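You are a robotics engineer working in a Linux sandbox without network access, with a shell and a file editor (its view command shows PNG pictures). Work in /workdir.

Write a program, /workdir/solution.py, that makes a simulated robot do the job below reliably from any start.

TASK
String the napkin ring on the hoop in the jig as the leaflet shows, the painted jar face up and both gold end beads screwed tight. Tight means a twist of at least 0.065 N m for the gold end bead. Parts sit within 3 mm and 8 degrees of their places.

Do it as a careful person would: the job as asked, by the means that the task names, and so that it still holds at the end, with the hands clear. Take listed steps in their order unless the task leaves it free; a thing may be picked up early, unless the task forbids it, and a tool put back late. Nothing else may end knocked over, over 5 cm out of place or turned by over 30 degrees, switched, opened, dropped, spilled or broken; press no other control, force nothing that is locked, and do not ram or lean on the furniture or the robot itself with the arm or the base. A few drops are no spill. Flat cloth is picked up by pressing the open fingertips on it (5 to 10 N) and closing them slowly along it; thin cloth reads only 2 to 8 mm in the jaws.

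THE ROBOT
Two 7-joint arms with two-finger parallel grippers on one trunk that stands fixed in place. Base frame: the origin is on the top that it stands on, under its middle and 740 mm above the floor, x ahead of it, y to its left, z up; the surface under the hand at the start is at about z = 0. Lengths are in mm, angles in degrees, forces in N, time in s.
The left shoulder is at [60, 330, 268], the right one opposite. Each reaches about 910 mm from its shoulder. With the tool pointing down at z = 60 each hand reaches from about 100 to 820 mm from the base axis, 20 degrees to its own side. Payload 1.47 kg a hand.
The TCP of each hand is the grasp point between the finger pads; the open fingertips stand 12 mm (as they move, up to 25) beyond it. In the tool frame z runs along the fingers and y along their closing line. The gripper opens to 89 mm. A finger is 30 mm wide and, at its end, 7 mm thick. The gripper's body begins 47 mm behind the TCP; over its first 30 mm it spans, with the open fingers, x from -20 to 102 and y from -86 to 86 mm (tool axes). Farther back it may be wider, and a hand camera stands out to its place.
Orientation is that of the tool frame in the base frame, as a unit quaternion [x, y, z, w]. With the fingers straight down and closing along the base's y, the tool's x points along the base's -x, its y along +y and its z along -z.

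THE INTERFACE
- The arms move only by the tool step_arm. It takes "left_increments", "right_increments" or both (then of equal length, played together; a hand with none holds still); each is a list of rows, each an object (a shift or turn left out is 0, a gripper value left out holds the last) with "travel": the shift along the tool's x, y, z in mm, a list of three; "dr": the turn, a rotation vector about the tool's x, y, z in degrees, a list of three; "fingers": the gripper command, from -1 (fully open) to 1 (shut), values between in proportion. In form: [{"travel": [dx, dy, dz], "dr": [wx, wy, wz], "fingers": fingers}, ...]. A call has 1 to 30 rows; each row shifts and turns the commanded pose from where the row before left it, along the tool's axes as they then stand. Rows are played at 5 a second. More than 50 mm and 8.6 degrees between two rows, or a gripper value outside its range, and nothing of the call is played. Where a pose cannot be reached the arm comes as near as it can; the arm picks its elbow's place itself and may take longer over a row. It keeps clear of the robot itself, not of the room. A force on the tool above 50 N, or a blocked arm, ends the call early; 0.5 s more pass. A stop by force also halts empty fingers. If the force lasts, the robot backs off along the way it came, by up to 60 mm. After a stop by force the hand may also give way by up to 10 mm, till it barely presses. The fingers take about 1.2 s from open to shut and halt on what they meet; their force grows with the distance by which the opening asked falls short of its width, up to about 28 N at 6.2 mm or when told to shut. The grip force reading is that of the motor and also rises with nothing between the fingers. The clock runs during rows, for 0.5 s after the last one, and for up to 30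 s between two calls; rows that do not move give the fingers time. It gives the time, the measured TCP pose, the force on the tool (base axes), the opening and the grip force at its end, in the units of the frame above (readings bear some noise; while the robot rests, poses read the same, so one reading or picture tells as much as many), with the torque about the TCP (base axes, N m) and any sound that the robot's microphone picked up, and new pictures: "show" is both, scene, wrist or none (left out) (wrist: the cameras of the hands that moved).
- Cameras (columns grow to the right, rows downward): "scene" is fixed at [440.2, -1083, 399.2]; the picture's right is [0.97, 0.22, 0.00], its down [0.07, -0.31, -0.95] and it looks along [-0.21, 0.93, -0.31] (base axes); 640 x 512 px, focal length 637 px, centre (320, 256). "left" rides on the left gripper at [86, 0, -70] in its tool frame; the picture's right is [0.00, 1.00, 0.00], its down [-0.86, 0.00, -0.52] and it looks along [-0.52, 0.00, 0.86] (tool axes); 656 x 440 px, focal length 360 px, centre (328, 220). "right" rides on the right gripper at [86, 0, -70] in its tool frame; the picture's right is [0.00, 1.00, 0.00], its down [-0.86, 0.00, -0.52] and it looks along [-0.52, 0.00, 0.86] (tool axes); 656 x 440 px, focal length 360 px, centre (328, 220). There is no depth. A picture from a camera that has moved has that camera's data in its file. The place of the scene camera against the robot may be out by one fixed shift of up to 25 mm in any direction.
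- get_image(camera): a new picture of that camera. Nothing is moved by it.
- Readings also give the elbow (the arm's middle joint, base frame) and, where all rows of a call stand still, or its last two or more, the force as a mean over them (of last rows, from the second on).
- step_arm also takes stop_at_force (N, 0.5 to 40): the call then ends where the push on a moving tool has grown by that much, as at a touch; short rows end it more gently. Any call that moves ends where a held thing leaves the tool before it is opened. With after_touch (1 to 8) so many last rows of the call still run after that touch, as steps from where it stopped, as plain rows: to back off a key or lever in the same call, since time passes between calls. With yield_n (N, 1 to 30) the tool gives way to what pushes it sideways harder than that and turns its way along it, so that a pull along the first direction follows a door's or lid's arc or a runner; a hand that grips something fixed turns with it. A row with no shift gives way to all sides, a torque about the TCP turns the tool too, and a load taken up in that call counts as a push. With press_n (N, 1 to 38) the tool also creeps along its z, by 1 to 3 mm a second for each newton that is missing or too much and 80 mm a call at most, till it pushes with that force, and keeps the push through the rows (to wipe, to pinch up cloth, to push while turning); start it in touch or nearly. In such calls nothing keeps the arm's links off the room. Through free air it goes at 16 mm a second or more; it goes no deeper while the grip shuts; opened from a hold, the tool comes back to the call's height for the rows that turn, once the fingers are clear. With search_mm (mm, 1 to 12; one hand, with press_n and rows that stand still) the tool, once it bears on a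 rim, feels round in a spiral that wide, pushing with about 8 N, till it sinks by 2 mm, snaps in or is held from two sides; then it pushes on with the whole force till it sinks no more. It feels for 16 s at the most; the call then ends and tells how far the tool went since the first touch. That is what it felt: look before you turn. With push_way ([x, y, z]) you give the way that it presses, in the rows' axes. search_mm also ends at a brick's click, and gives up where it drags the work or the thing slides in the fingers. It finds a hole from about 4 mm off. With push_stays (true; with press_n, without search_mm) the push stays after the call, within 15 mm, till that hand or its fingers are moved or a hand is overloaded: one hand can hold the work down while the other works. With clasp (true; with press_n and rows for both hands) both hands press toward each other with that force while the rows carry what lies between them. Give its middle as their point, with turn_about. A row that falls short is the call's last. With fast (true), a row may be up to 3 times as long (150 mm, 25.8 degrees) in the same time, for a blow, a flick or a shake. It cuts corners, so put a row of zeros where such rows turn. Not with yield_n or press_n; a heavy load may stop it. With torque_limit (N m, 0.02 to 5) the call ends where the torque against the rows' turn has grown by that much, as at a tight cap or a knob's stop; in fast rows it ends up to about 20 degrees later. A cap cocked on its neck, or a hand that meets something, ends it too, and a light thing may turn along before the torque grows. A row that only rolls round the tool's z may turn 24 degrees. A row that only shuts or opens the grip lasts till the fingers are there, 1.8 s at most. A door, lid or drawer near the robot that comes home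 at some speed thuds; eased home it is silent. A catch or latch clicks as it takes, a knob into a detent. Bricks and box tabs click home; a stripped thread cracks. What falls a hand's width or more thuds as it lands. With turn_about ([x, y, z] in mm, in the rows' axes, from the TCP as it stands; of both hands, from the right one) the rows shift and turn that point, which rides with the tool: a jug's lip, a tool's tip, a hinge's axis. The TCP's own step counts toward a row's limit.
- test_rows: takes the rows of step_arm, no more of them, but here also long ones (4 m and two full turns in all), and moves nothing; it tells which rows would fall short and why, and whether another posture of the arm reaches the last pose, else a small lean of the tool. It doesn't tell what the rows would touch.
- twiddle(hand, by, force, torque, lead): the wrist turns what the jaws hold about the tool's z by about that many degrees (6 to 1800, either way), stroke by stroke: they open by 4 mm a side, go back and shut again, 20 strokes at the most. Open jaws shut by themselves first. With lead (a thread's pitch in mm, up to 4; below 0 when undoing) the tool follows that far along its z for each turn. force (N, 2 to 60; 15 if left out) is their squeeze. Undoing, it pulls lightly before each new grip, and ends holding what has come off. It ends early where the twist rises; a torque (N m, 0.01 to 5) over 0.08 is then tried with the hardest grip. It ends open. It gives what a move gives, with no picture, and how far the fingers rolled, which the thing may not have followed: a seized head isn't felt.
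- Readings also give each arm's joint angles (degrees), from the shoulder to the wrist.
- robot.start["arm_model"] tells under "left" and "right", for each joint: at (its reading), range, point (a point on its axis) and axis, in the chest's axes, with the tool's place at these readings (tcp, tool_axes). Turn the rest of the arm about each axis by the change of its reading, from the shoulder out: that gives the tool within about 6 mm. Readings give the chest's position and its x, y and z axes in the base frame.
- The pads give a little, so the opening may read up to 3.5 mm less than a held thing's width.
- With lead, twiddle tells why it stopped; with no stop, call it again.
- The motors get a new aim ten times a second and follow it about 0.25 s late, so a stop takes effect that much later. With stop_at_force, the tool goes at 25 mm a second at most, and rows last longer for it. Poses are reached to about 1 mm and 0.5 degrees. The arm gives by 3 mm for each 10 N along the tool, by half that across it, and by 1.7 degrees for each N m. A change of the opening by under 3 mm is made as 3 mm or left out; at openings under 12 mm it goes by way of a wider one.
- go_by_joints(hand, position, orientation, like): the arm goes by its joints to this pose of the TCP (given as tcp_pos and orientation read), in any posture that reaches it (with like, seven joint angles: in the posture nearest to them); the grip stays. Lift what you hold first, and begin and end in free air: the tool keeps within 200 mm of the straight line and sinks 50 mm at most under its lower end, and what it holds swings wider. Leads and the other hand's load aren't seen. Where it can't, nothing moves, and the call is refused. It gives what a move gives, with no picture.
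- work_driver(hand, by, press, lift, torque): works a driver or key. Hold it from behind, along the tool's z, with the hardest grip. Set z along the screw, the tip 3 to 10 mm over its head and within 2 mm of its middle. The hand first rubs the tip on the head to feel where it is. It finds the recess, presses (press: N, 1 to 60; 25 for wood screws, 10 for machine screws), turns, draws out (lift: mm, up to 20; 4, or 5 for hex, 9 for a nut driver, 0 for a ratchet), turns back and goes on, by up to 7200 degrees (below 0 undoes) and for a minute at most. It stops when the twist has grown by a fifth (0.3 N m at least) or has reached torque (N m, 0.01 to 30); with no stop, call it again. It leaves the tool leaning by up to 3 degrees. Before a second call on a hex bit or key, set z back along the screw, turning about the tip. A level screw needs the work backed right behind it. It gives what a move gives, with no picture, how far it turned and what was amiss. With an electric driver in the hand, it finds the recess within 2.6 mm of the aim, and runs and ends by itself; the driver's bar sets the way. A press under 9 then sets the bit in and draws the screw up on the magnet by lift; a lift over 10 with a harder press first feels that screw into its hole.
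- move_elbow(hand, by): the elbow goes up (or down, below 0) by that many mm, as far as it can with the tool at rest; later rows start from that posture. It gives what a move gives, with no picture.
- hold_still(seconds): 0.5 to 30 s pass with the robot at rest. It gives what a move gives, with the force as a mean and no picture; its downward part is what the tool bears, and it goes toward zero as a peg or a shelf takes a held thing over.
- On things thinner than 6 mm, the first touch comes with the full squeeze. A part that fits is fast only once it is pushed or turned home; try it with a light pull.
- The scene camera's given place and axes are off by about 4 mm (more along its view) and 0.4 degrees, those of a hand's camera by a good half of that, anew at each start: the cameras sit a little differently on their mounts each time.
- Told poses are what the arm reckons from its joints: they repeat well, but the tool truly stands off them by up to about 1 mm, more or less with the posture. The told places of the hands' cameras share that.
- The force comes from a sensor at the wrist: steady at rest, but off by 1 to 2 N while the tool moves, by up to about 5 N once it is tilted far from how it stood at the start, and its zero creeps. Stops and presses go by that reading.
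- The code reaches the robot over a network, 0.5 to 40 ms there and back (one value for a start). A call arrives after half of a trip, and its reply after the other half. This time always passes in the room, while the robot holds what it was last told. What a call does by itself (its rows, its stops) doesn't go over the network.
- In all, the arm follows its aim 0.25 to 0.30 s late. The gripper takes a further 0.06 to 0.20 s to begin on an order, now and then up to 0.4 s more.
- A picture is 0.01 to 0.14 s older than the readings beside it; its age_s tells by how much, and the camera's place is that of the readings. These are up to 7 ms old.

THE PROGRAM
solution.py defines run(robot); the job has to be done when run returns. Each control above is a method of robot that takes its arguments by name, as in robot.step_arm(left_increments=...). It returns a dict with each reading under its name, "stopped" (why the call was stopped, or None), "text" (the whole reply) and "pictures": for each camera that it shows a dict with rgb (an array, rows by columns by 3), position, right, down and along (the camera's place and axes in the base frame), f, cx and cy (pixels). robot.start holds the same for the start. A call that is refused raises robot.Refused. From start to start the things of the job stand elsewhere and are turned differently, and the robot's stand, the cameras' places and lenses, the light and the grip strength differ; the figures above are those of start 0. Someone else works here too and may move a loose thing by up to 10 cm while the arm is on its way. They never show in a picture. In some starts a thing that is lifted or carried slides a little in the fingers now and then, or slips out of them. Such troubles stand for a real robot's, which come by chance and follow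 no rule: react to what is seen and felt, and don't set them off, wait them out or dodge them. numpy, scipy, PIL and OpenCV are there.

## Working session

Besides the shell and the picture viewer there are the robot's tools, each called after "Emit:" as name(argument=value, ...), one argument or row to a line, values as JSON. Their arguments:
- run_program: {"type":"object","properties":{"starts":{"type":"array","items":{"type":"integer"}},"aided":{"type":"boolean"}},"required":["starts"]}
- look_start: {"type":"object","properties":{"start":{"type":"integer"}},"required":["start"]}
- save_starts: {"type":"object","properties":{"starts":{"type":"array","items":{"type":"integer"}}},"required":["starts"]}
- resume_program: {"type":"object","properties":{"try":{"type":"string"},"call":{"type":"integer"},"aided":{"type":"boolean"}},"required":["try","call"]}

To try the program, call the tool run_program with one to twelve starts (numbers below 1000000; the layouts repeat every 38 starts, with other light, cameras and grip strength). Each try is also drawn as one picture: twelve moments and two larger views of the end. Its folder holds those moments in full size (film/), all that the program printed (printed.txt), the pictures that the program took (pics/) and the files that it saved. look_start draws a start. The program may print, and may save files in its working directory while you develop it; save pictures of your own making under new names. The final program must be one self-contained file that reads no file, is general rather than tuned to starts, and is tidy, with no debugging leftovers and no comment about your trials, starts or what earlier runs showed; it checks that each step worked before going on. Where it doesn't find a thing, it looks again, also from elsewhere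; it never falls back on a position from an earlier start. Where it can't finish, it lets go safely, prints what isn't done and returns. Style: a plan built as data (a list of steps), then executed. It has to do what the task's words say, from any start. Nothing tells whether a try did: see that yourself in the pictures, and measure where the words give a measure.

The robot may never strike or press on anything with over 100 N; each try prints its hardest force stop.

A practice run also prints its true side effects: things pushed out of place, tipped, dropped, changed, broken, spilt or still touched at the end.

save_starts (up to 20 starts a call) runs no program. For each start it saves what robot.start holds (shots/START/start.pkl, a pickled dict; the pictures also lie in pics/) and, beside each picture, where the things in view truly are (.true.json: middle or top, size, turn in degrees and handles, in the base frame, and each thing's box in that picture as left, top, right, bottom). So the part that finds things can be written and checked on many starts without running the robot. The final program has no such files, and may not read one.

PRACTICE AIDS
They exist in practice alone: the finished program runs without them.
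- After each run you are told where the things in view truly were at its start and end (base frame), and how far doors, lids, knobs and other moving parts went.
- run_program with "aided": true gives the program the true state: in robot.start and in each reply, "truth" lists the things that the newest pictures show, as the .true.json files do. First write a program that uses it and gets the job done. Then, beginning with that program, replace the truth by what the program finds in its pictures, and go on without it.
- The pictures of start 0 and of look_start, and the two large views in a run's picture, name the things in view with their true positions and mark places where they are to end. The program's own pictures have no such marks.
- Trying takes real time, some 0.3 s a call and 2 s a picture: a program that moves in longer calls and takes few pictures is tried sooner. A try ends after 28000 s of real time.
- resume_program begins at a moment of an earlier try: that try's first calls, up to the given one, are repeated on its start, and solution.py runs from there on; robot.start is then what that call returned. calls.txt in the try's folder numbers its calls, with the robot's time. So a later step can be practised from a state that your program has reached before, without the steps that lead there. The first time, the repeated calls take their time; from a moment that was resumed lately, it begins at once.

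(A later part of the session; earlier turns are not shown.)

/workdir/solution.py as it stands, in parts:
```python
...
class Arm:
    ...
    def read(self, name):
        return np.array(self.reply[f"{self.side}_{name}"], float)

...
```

```bash
cd /workdir; cat src/d_arm.py src/e_bench.py
```

```text
# ---------------------------------------------------------------- moving an arm

LEG = np.array([30, 30, 40, 30, 45, 45, 70])  # the most that each joint turns in one move
SWEEP = np.array([11, 11, 6, 9, 4, 5, 2])  # about how far a degree of each joint moves the arm
REST = np.array([-110, 8, 60, 62, 0, 110, 0.0])  # a posture that leaves the other arm most room
TUCKED = np.array([0, -30, 0, 125, 0, 85, 0])  # a posture with the hand high and drawn in
CARE = [(20, 0.15), (8, 0.03)]  # margins for a route, and how fast they are to be gained from a tight end


def find_route(start, goal, spare, somewhere):
    """Postures from start to goal with spare(q) > 0 all along the straight moves between them, or None.
    Two trees of ways grow from the ends, toward each other and toward postures drawn by somewhere()."""
    def advance(a, b):
        """The share of the way from a to b that is free."""
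        length, done, step = np.abs(b - a) @ SWEEP, 0, 8
        while done < length:
            room = spare(a + (b - a) * min((done + step) / length, 1))
            if room < 0:
                return done / length
            done, step = done + step, 8 + min(room, 25)
        return 1

    def grow(tree, target):
        way = min(tree, key=lambda way: np.abs(way[-1] - target) @ SWEEP)
        share = advance(way[-1], target)
        if share > 0:
            tree.append(way + [target if share == 1 else way[-1] + 0.75 * share * (target - way[-1])])
        return share

    def tauten(route):
        """Leaves out the corners that aren't needed, and draws the others toward the straight line."""
        for share in (0.5, 0.5, 0.25, 0.25):
            taut = route[:1]
            for corner, after in zip(route[1:], route[2:]):
                if advance(taut[-1], after) < 1:
                    drawn = corner + share * ((taut[-1] + after) / 2 - corner)
                    taut.append(drawn if advance(taut[-1], drawn) == 1 and advance(drawn, after) == 1 else corner)
            route = taut + route[-1:]
        return route

    trees = [[start]], [[goal]]
    for turns in range(160):
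        first, second = trees[turns % 2], trees[1 - turns % 2]
        if (turns == 0 or grow(first, somewhere()) > 0) and grow(second, first[-1][-1]) == 1:
            return tauten(trees[0][-1] + trees[1][-1][-2::-1])
    return None


class Arm:
    """One arm: free moves by its joints round the obstacles, short moves in straight lines."""

    def __init__(self, robot, side, room):
        self.robot, self.side, self.room = robot, side, room
        self.sign = 1 if side == "left" else -1
        self.kinematics = Kinematics(robot.start, side)
        self.reply = robot.start
        self.aim = self.pose()
        self.load = np.zeros((0, 2, 3))
        self.mount = Mount()
        self.other, self.ready, self.parked = None, False, False
        self.barred, self.mishaps, self.chance = [], [], np.random.default_rng(0)

    def read(self, name):
        return np.array(self.reply[f"{self.side}_{name}"], float)

    def pose(self):
        return self.read("tcp_pos"), Rotation.from_quat(self.read("orientation")).as_matrix()

    def joints(self):
        return self.read("joint angles")

    def opening(self):
        return float(self.read("gripper_width"))

    def boxes(self, opening=None):
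        return np.vstack([hand_boxes(self.opening() if opening is None else opening), self.load])

    def column(self):
        """The stand under the shoulder, with the margin that the robot keeps from it."""
        foot = self.kinematics.shoulder * [1, 1, 0]
        return np.vstack([balls(foot + [[16, 0, 52], [16, 0, 72]], 70), rod(foot + 120 * UP, foot + 200 * UP, 72),
                          balls(foot + 10 * UP, 66)])

    def body(self, q):
        """The whole arm in a posture, as an obstacle to the other one."""
        p, R = self.kinematics.forward(q)
        hand = balls(p + np.array([[0, 0, -30], [40, 0, -90]]) @ R.T, 90)
        return np.vstack([self.column(), self.kinematics.links(q) + [0, 0, 0, 8], hand])

    def obstacles(self, without=()):
        """What the arm must keep clear of, with the other one at its rest."""
        return np.vstack([self.room.cloud(without), self.other.body(REST if self.other.ready else self.other.joints())])

    def hand_gap(self, p, R, boxes, cloud, level):
        return hand_gap(np.vstack([cloud, self.column()]), p, R, boxes, level)

    def is_barred(self, q):
        """Whether a posture is close to one that the robot has refused."""
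        return any(np.abs(q - barred).max() < min(12, 0.7 * np.abs(self.joints() - barred).max() + 0.1)
                   for barred in self.barred)

    def link_gap(self, q, cloud, boxes):
        """The least distance of the links from obstacles and from the table, and of the wrist and hand from the shoulder."""
        links = self.kinematics.links(q)
        root, *_, fork, wrist = np.split(links, np.cumsum([len(link) for link in LINKS[:-1]]))
        return min(ball_gap(links, cloud), (links[:, 2] - links[:, 3]).min(), ball_gap(fork[2:], root),
                   ball_gap(wrist, root) - 40, hand_gap(root, *self.kinematics.forward(q), boxes)[0])

    def posture(self, p, R, like=None, opening=OPEN):
        """The easiest posture for a pose that keeps the links clear, and its strain."""
        options = self.kinematics.inverse(p, R)
        strain = self.kinematics.strain(options)
        cost = strain if like is None else strain + (norm(options - like) / 40) ** 2
        cloud, boxes = self.obstacles(), hand_boxes(opening)
        for i in np.argsort(cost)[:40]:
            if strain[i] < 13 and not self.is_barred(options[i]) and self.link_gap(options[i], cloud, boxes) > 8:
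                return options[i], strain[i]
        return None, np.inf

    def effort(self, poses, opening, without=()):
        """How awkward and how tight it is to take the hand through these poses; infinite where it can't be done."""
        cloud, boxes = self.obstacles(without), hand_boxes(opening)
        gap, height = np.min([self.hand_gap(p, R, boxes, cloud, 0) for p, R in poses], 0)
        if gap < -1 or height < 0:
            return np.inf
        last, worst = None, 0
        for p, R in poses:
            q, strain = self.posture(p, R, last, opening)
            if q is None or last is not None and np.abs(q - last)[[1, 3, 4, 5, 6]].max() > 50:
                return np.inf
            last, worst = q, max(worst, strain)
        span = norm((poses[0][0] - self.kinematics.shoulder)[:2])
        tightness = 12 / max(gap, 1.5) + 10 * max(1.5 - gap, 0)
        return worst + tightness + ((span - 400) / 300) ** 2 + 5 * self.mishaps_near(*poses[0])

    def mishaps_near(self, p, R):
        return sum(norm(p - at) < 60 and angle(R[:, 0], axes[:, 0]) < 25 for at, axes in self.mishaps)

    def gap(self, q, cloud, boxes):
        p, R = self.kinematics.forward(q)
        return min(*self.hand_gap(p, R, boxes, cloud, self.room.level), self.link_gap(q, cloud, boxes) + 6)

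    def route(self, goal):
        """Postures from here to the goal, between which straight moves of the joints are clear."""
        start, cloud, boxes = self.joints(), self.obstacles(), self.boxes()
        ends = [(self.kinematics.forward(q)[0], self.gap(q, cloud, boxes) - 1.5) for q in (start, goal)]
        if ends[1][1] < -0.5:
            raise Trouble("there is no room for the hand")

        def spare(q, margin, slope):
            p = self.kinematics.forward(q)[0]
            needed = min(margin, *(gap + slope * norm(p - end) for end, gap in ends))
            return -1 if self.is_barred(q) else self.gap(q, cloud, boxes) - needed

        def somewhere():
            between = start + self.chance.choice([0, 1, self.chance.random()]) * (goal - start)
            drawn = between + self.chance.random() * (TUCKED - between) * [0, 1, 1, 1, 1, 1, 0]
            return np.clip(drawn + self.chance.normal(0, 0.5 * LEG), *(self.kinematics.range + [6, -6]).T)

        for margin, slope in CARE:
            route = find_route(start, goal, functools.partial(spare, margin=margin, slope=slope), somewhere)
            if route:
                return route
        raise Trouble("there is no clear way for the arm")

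    def leg(self, q):
        """One short move of the joints. A posture that the robot refuses or shuns isn't tried again."""
        p, R = self.kinematics.forward(q)
        self.parked = False
        try:
            self.reply = self.robot.go_by_joints(hand=self.side, position=p.tolist(), like=q.tolist(),
                                                 orientation=Rotation.from_matrix(R).as_quat().tolist())
        except self.robot.Refused:
            self.barred.append(q)
            return False
        arrived = not self.reply["stopped"] and norm(self.pose()[0] - p) < 4
        self.aim = (p, R) if arrived else self.pose()
        if not arrived:
            self.room.stale = True
            raise Trouble(f"the arm was held up ({self.reply['stopped']})")
        if norm(self.kinematics.links(self.joints()) - self.kinematics.links(q)).max() > 45:
            self.barred.append(q)
            return False
        return True

    def spread(self, opening):
        """Sets the opening of the empty hand, first drawing it back to where the fingers have room for that."""
        boxes = np.vstack([hand_boxes(width) for width in np.linspace(opening, self.opening(), 5)])
        cloud, here = self.obstacles(), self.joints()
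        if abs(opening - self.opening()) > 2 and self.gap(here, cloud, boxes) < 5:
            p, R = self.aim
            drawn = (self.posture(p + way, R, here)[0] for way in (-70 * R[:, 2], 80 * UP, 160 * UP))
            self.travel(next((q for q in drawn if q is not None and self.gap(q, cloud, boxes) > 5), REST))
        self.fingers(opening)

    def travel(self, goal, opening=None):
        """Goes to a posture through free air, in legs so short that the robot keeps to the route."""
        if goal is not REST:
            self.other.park()
        if opening:
            self.spread(opening)
        for _ in range(6):
            try:
                path = self.route(goal)
            except Trouble:
                self.mishaps.append(self.kinematics.forward(goal))
                raise
            if all(self.leg(q) for a, b in zip(path, path[1:])
                   for q in np.linspace(a, b, int(np.max(np.abs(b - a) / LEG)) + 2)[1:]):
                return
        self.mishaps.append(self.kinematics.forward(goal))
        raise Trouble("the robot refuses the way")

    def go(self, p, R, opening=None):
        q, _ = self.posture(p, R, opening=opening or self.opening())
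        if q is None:
            raise Trouble("the pose is out of reach")
        self.travel(q, opening)

    def park(self):
        if not self.parked:
            self.travel(REST)
            self.ready = self.parked = True

    def rows(self, stops, pace):
        """Rows that shift the aim through the given points, by at most pace mm a row."""
        (p, R), rows = self.aim, []
        for stop in stops:
            count = int(np.ceil(norm(stop - p) / pace)) or 1
            rows += [{"travel": ((stop - p) @ R / count).tolist()} for _ in range(count)]
            p = stop
        return rows

    def step(self, rows, **options):
        """Plays rows; tells whether they were stopped."""
        self.parked = False
        for first in range(0, len(rows), 30):
            self.reply = self.robot.step_arm(**{f"{self.side}_increments": rows[first:first + 30]}, **options)
            if self.reply["stopped"]:
                return True
        return False

    def shift(self, *stops, pace=20.0, **options):
        """Moves in straight lines without turning; tells whether a touch ended the move."""
        start, R = self.aim
        touched = self.step(self.rows(stops, pace), **options)
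        end, here = stops[-1], self.pose()[0]
        if touched or norm(here - end) > 4:
            way = unit(end - start)
            on_line = start + way * ((here - start) @ way)
            end = on_line if norm(on_line - here) < 2.5 else here
        self.aim = (end, R)
        return touched

    def glide(self, *stops, **options):
        """Moves in straight lines that have to be free."""
        if self.shift(*stops, **options) or norm(self.aim[0] - stops[-1]) > 4:
            raise Trouble(f"the hand was held up ({self.reply['stopped']})")

    def feel(self, stop, pace=1.0):
        """Creeps toward a point; tells whether it touched something on the way."""
        return self.shift(stop, pace=pace, stop_at_force=3)

    def swing(self, goal, pace=6.0, about=(0, 0, 0), **options):
        """Turns the hand to other axes, about a point of the tool frame; tells whether that was stopped."""
        p, R = self.aim
        twist = Rotation.from_matrix(R.T @ goal).as_rotvec(degrees=True)
        count = int(np.ceil(norm(twist) / pace - 1e-6)) or 1
        stopped = self.step([{"dr": (twist / count).tolist()}] * count, turn_about=list(about), **options)
        if stopped:
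            done = Rotation.from_matrix(R.T @ self.pose()[1]).as_rotvec() @ unit(twist)
            goal = R @ Rotation.from_rotvec(done * unit(twist)).as_matrix()
        self.aim = (p + (R - goal) @ about, goal)
        return stopped

    def fingers(self, opening):
        """Sets the opening; zero squeezes what is between the pads."""
        if opening == 0 or abs(opening - self.opening()) > 2:
            self.step([{"fingers": float(np.clip(1 - 2 * opening / OPEN, -1, 1))}, {}])

    def weight(self):
        """The downward pull on the hand at rest, from the sensor's own zero."""
        self.reply = self.robot.hold_still(seconds=0.6)
        return -self.read("wrist_force")[2]

    def picture(self):
        return self.robot.get_image(camera=self.side)["pictures"][self.side]

    def look(self):
        return self.mount.view(self.picture(), *self.pose(), self.opening())


# ---------------------------------------------------------------- the bench and what lies on it

# Where the left camera stands for the survey (x, y), with the tool's yaw and lean; the right one mirrors it.
SURVEY = [(400, 440, -150, 25), (560, 290, -170, 31), (720, 110, 170, 31),
          (470, 60, 180, 25), (320, 130, -160, 10), (250, 60, -170, 20)]


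# Heights of a part's middle (of the medallion's top) over what it stands on, and in its place on the hoop.
MIDDLE = {"blue": 8.0, "white": 8.0, "gold": 5.4, "medallion": THICKNESS}
SEAT = {"blue": 45.8, "white": 62.3, "medallion": 74.8, "gold": 82.1}
PEG = 22.0


@dataclass(eq=False)
class Part:
    """A loose part. hole is the way that a bead's hole opens, once it has been inspected."""
    kind: str
    at: np.ndarray
    hole: np.ndarray = None
    yaw: float = 0.0

    def balls(self):
        if self.kind != "medallion":
            return balls(self.at, RADIUS[self.kind] + 2 * (self.hole is None))
        points = np.vstack([ring(24) * 25, ring(12) * 15, [[0, 0, 0]], grid([-38, -32, 32, 38], [-3, 3], [0])])
        return balls(Frame(self.at, self.yaw).place(points - 2.5 * UP), 4)


def tilt(kind, hole):
    """How far a bead is from standing as it has to on a post."""
    off = angle(hole, -UP)
    return off if kind == "gold" else np.minimum(off, 180 - off)


def shown_from(way):
    """How well each of WAYS on a ball shows to a camera that stands this way from it."""
    return np.clip((WAYS @ way - 0.35) / 0.25, 0, 1)


class Bench:
    """Both arms, and what is known of the things before them."""

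    def __init__(self, robot):
        self.room = Room()
        self.arms = [Arm(robot, side, self.room) for side in ("left", "right")]
        self.arms[0].other, self.arms[1].other = self.arms[::-1]
        self.jig = self.tips = self.ground = None
        self.parts, self.surveys, self.mounted = [], 0, False

    def get_ready(self):
        """Takes both hands above all that stands on the table, each to its rest."""
        self.room.level = 285
        for arm in self.arms:
            if arm.aim[0][2] < 330:
                arm.shift(np.r_[arm.aim[0][:2], 330], pace=30)
        for arm in self.arms:
            arm.park()

    def overview(self):
        """Pictures of the whole table from above, each time from somewhat different places."""
        offset, views = turn("z", 140 * self.surveys)[:, 0] * 45 * (self.surveys > 0), []
        self.surveys += 1
        for arm in sorted(self.arms, key=lambda arm: arm.parked):
            shots = []
            for x, y, yaw, lean in SURVEY:
                R = tool_axes(arm.sign * yaw, lean)
                with suppress(Trouble):
                    arm.go(np.array([x, arm.sign * y, 435.0]) + offset - R @ CAMERA_AT, R, OPEN)
                    shots.append((arm.picture(), *arm.pose(), arm.opening()))
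            if not arm.mount.known and not (shots and arm.mount.calibrate([shot[0] for shot in shots])):
                raise Trouble(f"the {arm.side} camera doesn't show its fingers")
            views += [arm.mount.view(*shot) for shot in shots]
        if len(views) < len(SURVEY):
            raise Trouble("the table can't be looked at")
        robot = [np.vstack([ring(12) * 70 + arm.kinematics.shoulder * [1, 1, z] for z in (0, 1.2)]) for arm in self.arms]
        robot += [np.vstack([ring(12) * 55, ring(12) * 55 + 40 * UP]), grid([-110, 85], [-30, 30], [75, 105])]
        for view, body in itertools.product(views, robot):
            view.hide(body)
        return views

    def hoop(self, covered):
        """The posts with their beads, and with the medallion where they are covered, as an obstacle."""
        top = Part("medallion", self.jig.at + SEAT["medallion"] * UP, yaw=self.jig.yaw)
        return np.vstack([rod(tip - 40 * UP, tip, 9) for tip in self.tips] + [top.balls()] * covered)

    def survey(self):
        """Finds the leaflet, the jig, the boards and the loose parts."""
        self.read_overview(self.overview())
        self.room.stale = False

    def read_overview(self, views):
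        def hide(corners):
            for view in views:
                view.hide(corners)

        stand, score = find_stand(views)
        if score < 0.9:
            raise Trouble("the leaflet isn't in sight")
        if self.jig is None:
            jig, score = find_jig(Chart(views, 3.0))
            if score < 0.7:
                raise Trouble("the jig isn't in sight")
            self.jig, self.tips = jig, jig.place(POSTS)
        stand.yaw += 180 * (stand.local(self.jig.at)[1] > 0)
        slope = grid(np.linspace(-210, 210, 30), np.linspace(0, 1, 21))
        faces = [np.outer(slope[:, 0], [1, 0, 0]) + [0, y, 0] + np.outer(slope[:, 1], [0, 38.5 - y, 265]) for y in (-90, 90)]
        things = {"trunk": trunk(), "leaflet": balls(stand.place(np.vstack(faces)), 14),
                  "jig": np.vstack([balls(self.jig.place(block((-49, -18, 0), (49, 18, 30), 5)), 6),
                                    balls(self.jig.place(grid([-66, -58, 58, 66], [-8, 0, 8], [0])), 5)]),
                  "hoop": self.hoop(self.mounted)}
        hide(stand.place(STAND * [1.04, 1.08, 1.04]))
        hide(self.jig.place(grid([-50, 50], [-19, 19], [0, 31])))
        for tip in self.tips:
            hide(tip + grid([-10, 10], [-10, 10], [-50, 8]))

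        if self.mounted:
            hide(self.jig.at + SEAT["medallion"] * UP + ring(16) * 33)
        fine = Chart(views, 2.0)
        depth, self.ground = find_table(fine)
        taken, found = fine.inside(self.jig, 73, 18) | (depth == 0) | (norm(fine.points) < 58), []
        for arm in self.arms:  # its column, and the socket behind that
            foot = Frame(arm.kinematics.shoulder * [1, 1, 0], 0)
            taken |= (norm(fine.points - foot.at) < 70) | (norm(fine.points - foot.place([-75, 0, 0])) < 40)
        medallion, score = find_medallion(Chart(views, 3.0))
        if score > 1.0 and not self.mounted:
            found.append((Part("medallion", medallion.at, yaw=medallion.yaw), True))
            hide(medallion.place(np.vstack([ring(16) * 30, grid([-43, 43], [-7, 7], [0])])))
            taken |= fine.inside(medallion, 44, 8) | fine.inside(medallion, 24, 24)
        for name, (board, score) in find_boards(Chart(views, 3.0)).items():
            (x, y), pegs = BOARDS[name]
            if found and name == "medallion board" and norm(medallion.at - board.at) < 45:
                board.yaw += 90 * np.round((medallion.yaw - board.yaw) / 90)
            if score > 0.45:
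                board = fit_board(views, board, x, y)
                things[name] = balls(board.place(block((-x, -y, 0), (x, y, 8), 4)), 4.3)
                things[name + " pegs"] = np.vstack([balls(board.place(pegs + 10 * UP), 5), balls(board.place(pegs + 19 * UP), 4)])
        for kind in RADIUS:
            found += [(Part(kind, at), score > (0.25 if rank < 2 else 0.5))
                      for rank, (at, score) in enumerate(find_beads(fine, kind, taken))]
        self.parts = [part for part, _ in found]
        self.room.things = {**things, **{part: part.balls() for part, likely in found if likely}}
        self.room.level = 20

    def forget(self, part):
        self.parts = [other for other in self.parts if other is not part]
        self.room.things.pop(part, None)

    def note(self, part):
        """Keeps a part's new place, in the stead of whatever was thought to lie there."""
        for other in self.parts:
            if other is part or norm(other.at - part.at) < 11:
                self.forget(other)
        self.parts.insert(0, part)
        self.room.things[part] = part.balls()

    def look_at(self, point, gain, own):
        """A close view of a point, from the open side that gain rates highest; None where no side gains."""
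        options = []
        for azimuth, rise, distance in grid(np.arange(0, 360, 20), (22, 35, 50, 65, 85), (140, 190, 250)):
            way = turn("z", azimuth) @ turn("y", -rise)[:, 0]
            R = tool_axes(azimuth + 180, rise + CAMERA_TILT - 90)
            worth = gain(way) * np.sqrt(140 / distance)
            for arm in self.arms:
                change = angle(R[:, 1], arm.aim[1][:, 1]) / 1800 + 0.3 * arm.parked
                span = norm((point - arm.kinematics.shoulder)[:2])
                options.append((worth * (1 - change - abs(span - 420) / 1000), arm, point + distance * way, R))
        cloud, boxes = self.room.cloud([own]), hand_boxes(OPEN)
        for worth, arm, eye, R in sorted(options, key=lambda option: -option[0]):
            if worth <= 0:
                break
            p = eye - R @ CAMERA_AT
            if in_sight(cloud, eye, point, 5) and min(arm.hand_gap(p, R, boxes, arm.obstacles(), self.room.level)) > 14:
                posture, strain = arm.posture(p, R)
                if strain < 4.5 and not arm.mishaps_near(p, R):
                    with suppress(Trouble):
                        arm.travel(posture, OPEN)
                        return arm.look()
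        return None

    def views_round(self, point, own, most, lowest=-0.6):
        """Yields a growing list of close views of a point, each from the side that adds most to those before."""
        unseen, views = (WAYS[:, 2] > lowest) * 1.0, []
        for _ in range(most):
            view = self.look_at(point, lambda way: unseen @ shown_from(way), own)
            if view is None:
                return
            unseen *= 1 - 0.85 * shown_from(-view.way_to(point))
            views.append(view)
            yield views

    def inspect(self, bead):
        """Looks at a bead from several sides for its place and its hole; tells whether it is there."""
        kind, at, surfaces = bead.kind, None, []
        for views in self.views_round(bead.at, bead, 8 if kind == "gold" else 5):
            if at is None:
                spot, _ = spot_ball(views, kind, np.r_[bead.at[:2], 15], (15, 15, 11))
                spot, clarity = spot_ball(views, kind, spot, (6, 6, 4))
                if clarity < 0.6 or len(views) > 4:
                    break
                if clarity < 1 or len(views) < 2 or not RADIUS[kind] - 3 < spot[2] < 32:
                    continue
                at = spot
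            at = fit_ball(views, kind, at, (1, 1, 1))[0]
            surfaces += [surface(view, kind, at) for view in views[len(surfaces):]]
            hole, clarity = (-UP, 1) if kind != "gold" and abs(at[2] - PEG) < 2.5 else find_hole(surfaces, kind)
            if clarity >= 1 and len(views) > 1 + (kind == "gold"):
                break
        if at is None:
            self.forget(bead)
            return False
        upright = tilt(kind, hole) < 30 or kind == "gold" and clarity < 1
        levels = np.r_[np.array([0, 8]) + (MIDDLE[kind] if upright else RADIUS[kind] - 0.6), PEG]
        level = levels[np.argmin(np.abs(levels - at[2]))]
        if abs(level - at[2]) < 2.5:
            at = fit_ball(views, kind, np.r_[at[:2], level], (1, 1, 0.02))[0]
        bead.at, bead.hole = at, -UP if upright else hole
        self.note(bead)
        return True

    def inspect_medallion(self, medallion):
        """Looks at the medallion from two sides for its place and its turn; tells whether it is there."""
        views = [[], *self.views_round(medallion.at, medallion, 2, lowest=0.3)][-1]
        share = 0
        if len(views) == 2:
            frame, _ = find_medallion(Chart(views, 1.5, medallion.at[:2] + [[-66], [66]]))
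            changes = grid([0], [0], [-2, 2], [0], [0], np.arange(0, 180, 15))
            x, share = fit_medallion(views, np.r_[frame.at, 0, 0, frame.yaw], (3, 3, 4, 5, 5, 8), changes)
        if share < 0.5:
            self.forget(medallion)
            return False
        medallion.at, medallion.yaw = x[:3], x[5]
        self.note(medallion)
        return True
```

```bash
cd /workdir; cat src/f_hands.py src/z_dev.py; cat sm.sh; ./mk.sh z_dev.py; python -c "import ast;ast.parse(open('solution.py').read())"
```

```text
# ---------------------------------------------------------------- taking parts and putting them down

WIDTH = {"blue": 17.0, "white": 17.0, "gold": 13.3, "medallion": 57.6}  # the opening with the part held
AJAR = {"blue": 30.0, "white": 30.0, "gold": 25.0, "medallion": 74.0}  # the opening for passing round it
TIP_GAP = 1.8  # how far the fingertips stay above what a part stands on
HOVER = 58.0  # how far the TCP stays above the posts between them
STROKE = 120.0  # the turn of one stroke of screwing


@dataclass
class Hold:
    """A way to hold a part: with which arm and tool axes, and where in the tool frame the part then is.
    goal is the tool's axes at the hoop; with none, the part is to be set down again, with the tool at lean."""
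    part: Part
    arm: Arm
    R: np.ndarray
    at: np.ndarray
    goal: np.ndarray = None
    lean: float = 0.0


def grips(kind):
    """Places for a bead between the pads, each with the leans that keep the fingers off the table."""
    tip, inset = tip_reach(WIDTH[kind]), 3.5 if kind == "gold" else 4.5
    return [(np.array([0, 0, tip + TIP_GAP - MIDDLE[kind]]), np.array([0.0])),
            (np.array([inset - 15, 0, tip - inset]), np.array([-5.0, 8, 20, 35, 50, 60, 70])),
            (np.array([15 - inset, 0, tip - inset]), np.array([-25.0, -12, 0]))]


def approach(point, at, R):
    """Stops that lead the hand to where a point lies at a given place of the tool frame. The last stretch
    runs along the fingers, but straight down at a peg or where the fingers lie flat."""
    p = point - R @ at
    above = p + 18 * (UP if point[2] > 19 or R[2, 2] > -0.85 else -R[:, 2])
    return [above - 40 * R[:, 2], above, p]


def cheapest(options, effort):
    """Of options (cost, choice), the choice with the least sum of cost and effort; None if none can be done."""
    best, least = None, np.inf
    for cost, choice in sorted(options, key=lambda option: option[0]):
        if cost > least - 1:
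            break
        total = cost + effort(choice)
        if total < least:
            best, least = choice, total
    return best


class Hands(Bench):
    """Takes parts up, and puts them down where they can be taken better."""

    def __init__(self, robot):
        super().__init__(robot)
        self.hold = None

    def post_stops(self, arm, R, kind, post):
        """Two places with room for the hand from which the camera sees a post past what is held."""
        cloud, boxes = arm.obstacles(["hoop"]), hand_boxes(AJAR[kind])
        pairs = [self.tips[post] + HOVER * UP + np.outer(sides, R[:, 1]) for sides in ((-45, 45), (80, 18), (-80, -18))]
        return max(pairs, key=lambda pair: min(10, *(arm.hand_gap(p, R, boxes, cloud, 0)[0] for p in pair)))

    def post_effort(self, arm, R, kind, posts):
        stops = [stop for post in posts for stop in self.post_stops(arm, R, kind, post)]
        low = np.r_[self.tips[posts].mean(0)[:2], SEAT[kind] + 17]
        rolls = np.linspace(0, STROKE, 5) if kind == "gold" else [0]
        poses = [(stop, R) for stop in stops] + [(low, R @ turn("z", roll)) for roll in rolls]
        return arm.effort(poses, AJAR[kind], ["hoop"])

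    def post_axes(self, kind, post):
        """For each arm that is fit to bring a bead to a post, the easiest tool axes for that."""
        axes = tool_axes(np.arange(0, 360, 20))
        efforts = np.array([[self.post_effort(arm, R, kind, [post]) for R in axes] for arm in self.arms])
        if np.isinf(efforts.min()):
            raise Trouble("no hand can get at the post")
        return {arm: axes[np.argmin(row)] for arm, row in zip(self.arms, efforts) if row.min() < efforts.min() + 3}

    def hold_effort(self, hold):
        part = hold.part
        without = [part] + list(BOARDS) * bool(part.at[2] > 11)
        poses = [(stop, hold.R) for stop in approach(part.at, hold.at, hold.R)]
        return hold.arm.effort(poses, AJAR[part.kind], without)

    def bead_holds(self, bead, post):
        """Holds for a bead, with their costs: those that take it to a post first, then those that right it most."""
        goals, options = self.post_axes(bead.kind, post), []
        if bead.kind == "gold" and not self.mounted and norm(bead.at - self.jig.at) < 80:
            goals = {}  # the medallion would come to lie over it
        for arm, (at, leans) in itertools.product(self.arms, grips(bead.kind)):
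            for lean, yaw in grid(leans, heading(bead.hole) + np.arange(0, 360, 15)):
                R = tool_axes(yaw, lean)
                tilts = tilt(bead.kind, tool_axes(yaw, leans) @ (bead.hole @ R))
                costs = np.where(tilts < 22, 10 + tilts / 6, 20 + tilts / 8) + (abs(lean) + abs(leans)) / 70 + (at[0] != 0)
                goal = goals.get(arm) if at[0] == 0 and tilts[0] < 1 else None
                options.append(((costs.min() if goal is None else 0) + 0.5 * arm.parked,
                                Hold(bead, arm, R, at, goal, leans[np.argmin(costs)])))
        return options

    def medallion_holds(self, part):
        """Holds for the medallion, with their costs: those that take it to the hoop, then those that only lift it."""
        depth = min(10.0, part.at[2] - 8 * (part.at[2] > 9) - 0.8)
        at, options = np.array([0, 0, tip_reach(WIDTH["medallion"]) - depth]), []
        for arm, side, flip in itertools.product(self.arms, (0, 180), (0, 180)):
            goal = tool_axes(part.yaw + wrap(self.jig.yaw - part.yaw, 180) + side + flip)
            options.append((self.post_effort(arm, goal, "medallion", [0, 1]) + flip / 60,
                            Hold(part, arm, tool_axes(part.yaw + side), at, goal)))
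        least = min(cost for cost, _ in options)
        return options + [(least + 7, Hold(part, hold.arm, hold.R, at)) for _, hold in options[::2]]

    def sight(self, part, view):
        """Measures a part's place anew, just before it is taken."""
        if part.kind == "medallion":
            x, share = fit_medallion([view], np.r_[part.at, 0, 0, part.yaw], (2, 2, 0.5, 2, 2, 3), [0])
            at, there = x[:3], share > 0.5 and abs(x[5] - part.yaw) < 5
        else:
            at, clarity = spot_ball([view], part.kind, part.at, (6, 6, 0))
            at, there = fit_ball([view], part.kind, at, (1, 1, 0.1))[0], clarity > 0.75
        if not there or norm(at - part.at) > 4:
            self.room.stale = True
            raise Trouble(f"the {part.kind} part is no longer where it was")
        part.at = at

    def take(self, hold):
        """Looks at a part once more, grips it and lifts it."""
        part, arm, R = hold.part, hold.arm, hold.R
        arm.go(approach(part.at, hold.at, R)[0], R, AJAR[part.kind])
        self.sight(part, arm.look())
        out, above, down = approach(part.at, hold.at, R)
        try:
            arm.glide(out, above, pace=12, stop_at_force=8)
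            if arm.feel(down, pace=1.5):
                if arm.aim[0][2] > down[2] + 2:
                    raise Trouble(f"the fingers touched something by the {part.kind} part")
                arm.glide(arm.aim[0] + UP)
            arm.fingers(0)
            if abs(arm.opening() - WIDTH[part.kind]) > 2.5:
                arm.fingers(AJAR[part.kind])
                raise Trouble(f"the fingers didn't close on the {part.kind} part")
            hold.at = (part.at - arm.pose()[0]) @ R * [1, 0, 1]
            self.hold = hold
            half = np.array([43, 29, 5]) if part.kind == "medallion" else RADIUS[part.kind]
            arm.load = np.array([[hold.at - half, hold.at + half]])
            self.forget(part)
        except Trouble:
            arm.mishaps.append((out, R))
            part.hole = None
            raise
        finally:
            arm.shift(above, out, pace=8)
        self.check_hold()

    def check_hold(self):
        hold = self.hold
        if abs(hold.arm.opening() - WIDTH[hold.part.kind]) > 3.5:
            raise Trouble(f"the {hold.part.kind} part has slipped in the fingers")

    def let_go(self):
        hold, self.hold = self.hold, None
        hold.arm.load = hold.arm.load[:0]
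        hold.arm.fingers(AJAR[hold.part.kind])

    def free_spots(self, arm):
        """Places on the table with room all round, within easy reach, and their costs."""
        cloud = np.vstack([self.room.cloud()] + [other.column() for other in self.arms])
        room = np.array([(norm(cloud[:, :2] - spot[:2]) - cloud[:, 3]).min() for spot in self.ground])
        worker = min(self.arms, key=lambda other: abs(norm((self.jig.at - other.kinematics.shoulder)[:2]) - 450))
        costs = np.maximum(130 - room, 0) / 12 + norm(self.ground - self.jig.at) / 250
        for each in (arm, worker):
            costs += ((norm((self.ground - each.kinematics.shoulder)[:, :2]) - 430) / 170) ** 2
        best = np.argsort(np.where(room > 55, costs, np.inf))[:24:2]
        return zip(self.ground[best], costs[best])

    def put_down(self):
        """Sets what is held on a free spot of the table."""
        hold = self.hold
        part, arm, kind = hold.part, hold.arm, hold.part.kind
        rise = RADIUS.get(kind, 8) * UP

        def effort(choice):
            spot, R = choice
            return arm.effort([(stop, R) for stop in approach(spot + rise, hold.at, R)], AJAR[kind])

        choice = cheapest([(cost, (spot, tool_axes(yaw, hold.lean)))
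                           for spot, cost in self.free_spots(arm) for yaw in range(0, 360, 30)], effort)
        if choice is None:
            raise Trouble("there is no free spot within reach")
        spot, R = choice
        out, above, down = approach(spot + rise, hold.at, R)
        arm.go(out, R)
        arm.glide(above, pace=10)
        arm.feel(down - 10 * UP, pace=0.8)
        self.let_go()
        self.note(Part(kind, spot + MIDDLE[kind] * UP, yaw=heading(R[:, 0])))
        arm.glide(above, out, pace=8)

    def recover(self):
        """Frees the hands after a step has failed."""
        if self.hold:
            self.hold.arm.fingers(0)
            if self.hold.arm.opening() > 5:
                self.put_down()
            else:
                self.let_go()
                self.room.stale = True

    def loose(self, kind, known=()):
        """The likeliest loose part of a kind, inspected. Faint traces count only right after a survey."""
        fresh = self.room.stale
        if fresh:
            self.survey()
        for part in [part for part in self.parts if part.kind == kind and part not in known
                     and (fresh or part in self.room.things)]:
            if part in self.parts and (self.inspect_medallion(part) if kind == "medallion" else
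                                       part.hole is not None or self.inspect(part)):
                if all(norm(part.at - other.at) > 11 for other in known):
                    return part
        self.room.stale = True
        raise Trouble(f"no {kind} part is to be seen")

    def set_out(self, kind, posts):
        """For each post, a hold that takes a part there. Parts that lie badly are first moved to a free spot."""
        holds = []
        for post in posts:
            for _ in range(6):
                part = self.loose(kind, [hold.part for hold in holds])
                options = self.medallion_holds(part) if kind == "medallion" else self.bead_holds(part, post)
                hold = cheapest(options, self.hold_effort)
                if hold is None:
                    self.room.stale = True
                    raise Trouble(f"no hand can get at the {kind} part")
                if hold.goal is not None:
                    holds.append(hold)
                    break
                self.take(hold)
                self.put_down()
            else:
                raise Trouble(f"the {kind} part won't lie as it has to")
        return holds


import pickle, time, traceback, functools
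np.set_printoptions(suppress=True,linewidth=220,precision=2)
LOG=[]; LAST=[{}]; MOVES=[]; TAG=['']; TRUTH=[[]]; OUT=open('dev.txt','w'); DEPTH=[0]; NOW=[0]; CALLS=[0]
def say(*a): print('%5.0f #%d'%(NOW[0],CALLS[0]),' '*DEPTH[0],*a,file=OUT,flush=True)
def brief(x):
    if isinstance(x,Part): return f"{x.kind}{x.at.round(1)}"+('' if x.hole is None else f" tilt {tilt(x.kind,x.hole):.0f} az {heading(x.hole):.0f}")+(f" yaw {x.yaw:.1f}" if x.yaw else '')
    if isinstance(x,Hold): return f"Hold({brief(x.part)} {x.arm.side} {brief(x.R)} at{x.at.round(1)} then {x.lean} {'direct' if x.goal is not None else 'RESTAGE'})"
    if isinstance(x,Arm): return x.side
    if isinstance(x,View): return f"v{x.n}"
    if isinstance(x,np.ndarray) and x.shape==(3,3): return f"y{heading(np.cross(x[:,1],UP)):.0f}/l{np.degrees(np.arctan2(x[2,0],-x[2,2])):.0f}"
    if isinstance(x,np.ndarray): return str(x) if x.size<8 else '..'
    if isinstance(x,(list,tuple)): return '('+' '.join(map(brief,x))+')' if len(x)<9 else '..'
    if isinstance(x,(float,np.floating)): return '%.2f'%x
    if isinstance(x,Bench): return ''
    return str(x)
def _picture(self):
    r=self.robot.get_image(camera=self.side); pic=r['pictures'][self.side]
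    small=dict(pic); small['rgb']=cv2.imencode('.png',pic['rgb'])[1]
    LOG.append(dict(tag=TAG[0],side=self.side,pic=small,pose=self.pose(),opening=self.opening(),truth=r.get('truth'),mount=self.mount,t=self.reply['t']))
    TRUTH[0]=r.get('truth') or []
    return pic
Arm.picture=_picture
_look=Arm.look
def look(self):
    v=_look(self); v.n=len(LOG)-1; return v
Arm.look=look
def near_truth(p,k=1):
    T=sorted(TRUTH[0],key=lambda t:norm(np.subtract(t['centre'],p)))[:k]
    return ' TRUE '+'; '.join(f"{t['name'][:9]} {[int(c) for c in t['centre']]} y{t['yaw']:.0f} t{t['tilt']}" for t in T) if T else ''
def trace(owner,name,enter=False,extra=None,quiet=False):
    f=owner[name] if isinstance(owner,dict) else getattr(owner,name)
    @functools.wraps(f)
    def g(*a,**k):
        if HUSH[0]: return f(*a,**k)
        args=' '.join(map(brief,a))
        if enter: say('>',name,args); old=TAG[0]; TAG[0]=name+' '+args
        DEPTH[0]+=enter; HUSH[0]+=quiet
        try: r=f(*a,**k)
        except Trouble as e:
            say('!!',name,e); raise
        finally:
            DEPTH[0]-=enter; HUSH[0]-=quiet
            if enter: TAG[0]=old
        if not enter or r is not None or extra: say('<' if enter else '=',name,'' if enter or quiet else args,'->',brief(r) if name!='surface' else '',extra(r,*a) if extra else '')
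        return r
    if isinstance(owner,dict): owner[name]=g
    else: setattr(owner,name,g)
HUSH=[0]; G=globals()
def state(r,arm,*a): return f"p{arm.pose()[0]} F{arm.read('wrist_force')} Mz{arm.read('moment')[2]:.3f} w{arm.opening()} {arm.reply['stopped'] or ''}"
for n in ('spot_ball','fit_ball','spot_post'): trace(G,n)
trace(G,'fit_medallion',extra=lambda r,*a:near_truth(r[0][:3]))
trace(G,'find_hole',quiet=True,extra=lambda r,s,k:f"tilt {tilt(k,r[0]):.0f}")
_surface=surface
def surface(*a):
    HUSH[0]+=1
    try: return _surface(*a)
    finally: HUSH[0]-=1
trace(Arm,'feel',extra=state); trace(Arm,'weight'); trace(Arm,'swing',extra=lambda r,arm,*a:brief(arm.pose()[1])+' '+state(r,arm))
trace(Job,'survey',True,extra=lambda r,j:' | '.join(brief(p) for p in j.parts)+f" jig {j.jig}")
trace(Job,'inspect',True,extra=lambda r,j,b:brief(b)+near_truth(b.at))
trace(Job,'inspect_medallion',True)
trace(Job,'take',True,extra=lambda r,j,h:state(r,h.arm)+f" at{h.at}")
trace(Job,'find_post',True,extra=lambda r,*a:near_truth(r,0))
trace(Job,'threaded',True,extra=lambda r,j,k,p:near_truth(np.r_[j.tips[p][:2],SEAT[k]])+near_truth(j.jig.at+46*UP))
for n in ('put_down','set_out','thread','mount','on_hoop','tighten','lower','get_ready','capped','stand_back'): trace(Job,n,True)
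for s in PLAN:
    s.action=getattr(Job,s.action.__name__); s.check=s.check and getattr(Job,s.check.__name__)
_leg=Arm.leg
def leg(s,q):
    q0=s.joints(); r=_leg(s,q); d=np.abs(s.joints()-q).max()
    if not r and np.abs(s.joints()-q0).max()>0.5: say('   ## DEVIATED',s.side,q0.round(),'->',q.round(),'got',s.joints().round())
    return r
Arm.leg=leg
_route=Arm.route
def route(s,g):
    t=time.process_time()
    try: return _route(s,g)
    except Trouble as e: p,R=s.kinematics.forward(g); say('   ## NOWAY',e,s.side,s.joints().round(),'->',g.round(),p.round(),brief(R)); raise
Arm.route=route
class Spy:
    def __init__(s,r): s.r=r
    def __getattr__(s,n):
        f=getattr(s.r,n)
        if n in('start','Refused'): return f
        def g(**k):
            try: r=f(**k)
            except s.r.Refused as e:
                say('   ## REFUSED',k.get('hand'),np.round(LAST[0].get(str(k.get('hand'))+'_joint angles',0)),'->',np.round(k.get('like',0)),np.round(k.get('position',0)),'w',LAST[0].get(str(k.get('hand'))+'_gripper_width'),str(e)[:60]); raise
            CALLS[0]+=1; NOW[0]=r.get('t',NOW[0])
            if 'left_joint angles' in r: LAST[0]=r
            if n=='go_by_joints': MOVES.append((NOW[0],k,{x:r[x] for x in r if 'joint' in x or 'width' in x}))
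            odd=[l for l in r['text'].split('\n') if any(w in l.lower() for w in('sound','heard','thud','crack','short','leaves','left the','click'))]
            if odd or (r.get('stopped') and not k.get('stop_at_force') and not k.get('torque_limit')): say('   ##',n,r.get('stopped'),odd)
            return r
        return g
_run=run
def run(robot):
    t0=time.time()
    try: _run(Spy(robot))
    except Exception: say(traceback.format_exc()); raise
    finally:
        say('END cpu %.0f real %.0f pics %d'%(time.process_time(),time.time()-t0,len(LOG)))
        for e in LOG: m=e['mount']; e['mount']=(m.at,m.axes,m.table)
        pickle.dump(LOG,open('log.pkl','wb')); pickle.dump(MOVES,open('moves.pkl','wb'))
#!/bin/bash
# condensed log: sm.sh RUN [width] [from_t] [to_t]
grep -v "fit_ball\|> set_out\|> find_post\|> lower\|> take\|> inspect\|swing .*False\|!! thread\|!! set_out" runs/$1/dev.txt | awk -v a=${3:-0} -v b=${4:-99999} '$1>=a && $1<=b' | sed 's/: the force on the tool.*//; s/ (12 12 12)//; s/  */ /g; s/\[ /[/g; s/ \]/]/g; s/ tilt 0 az -180//g; s/stopped in row \([0-9]*\) ([a-z]* hand)/row\1/' | cut -c1-${2:-170}
```

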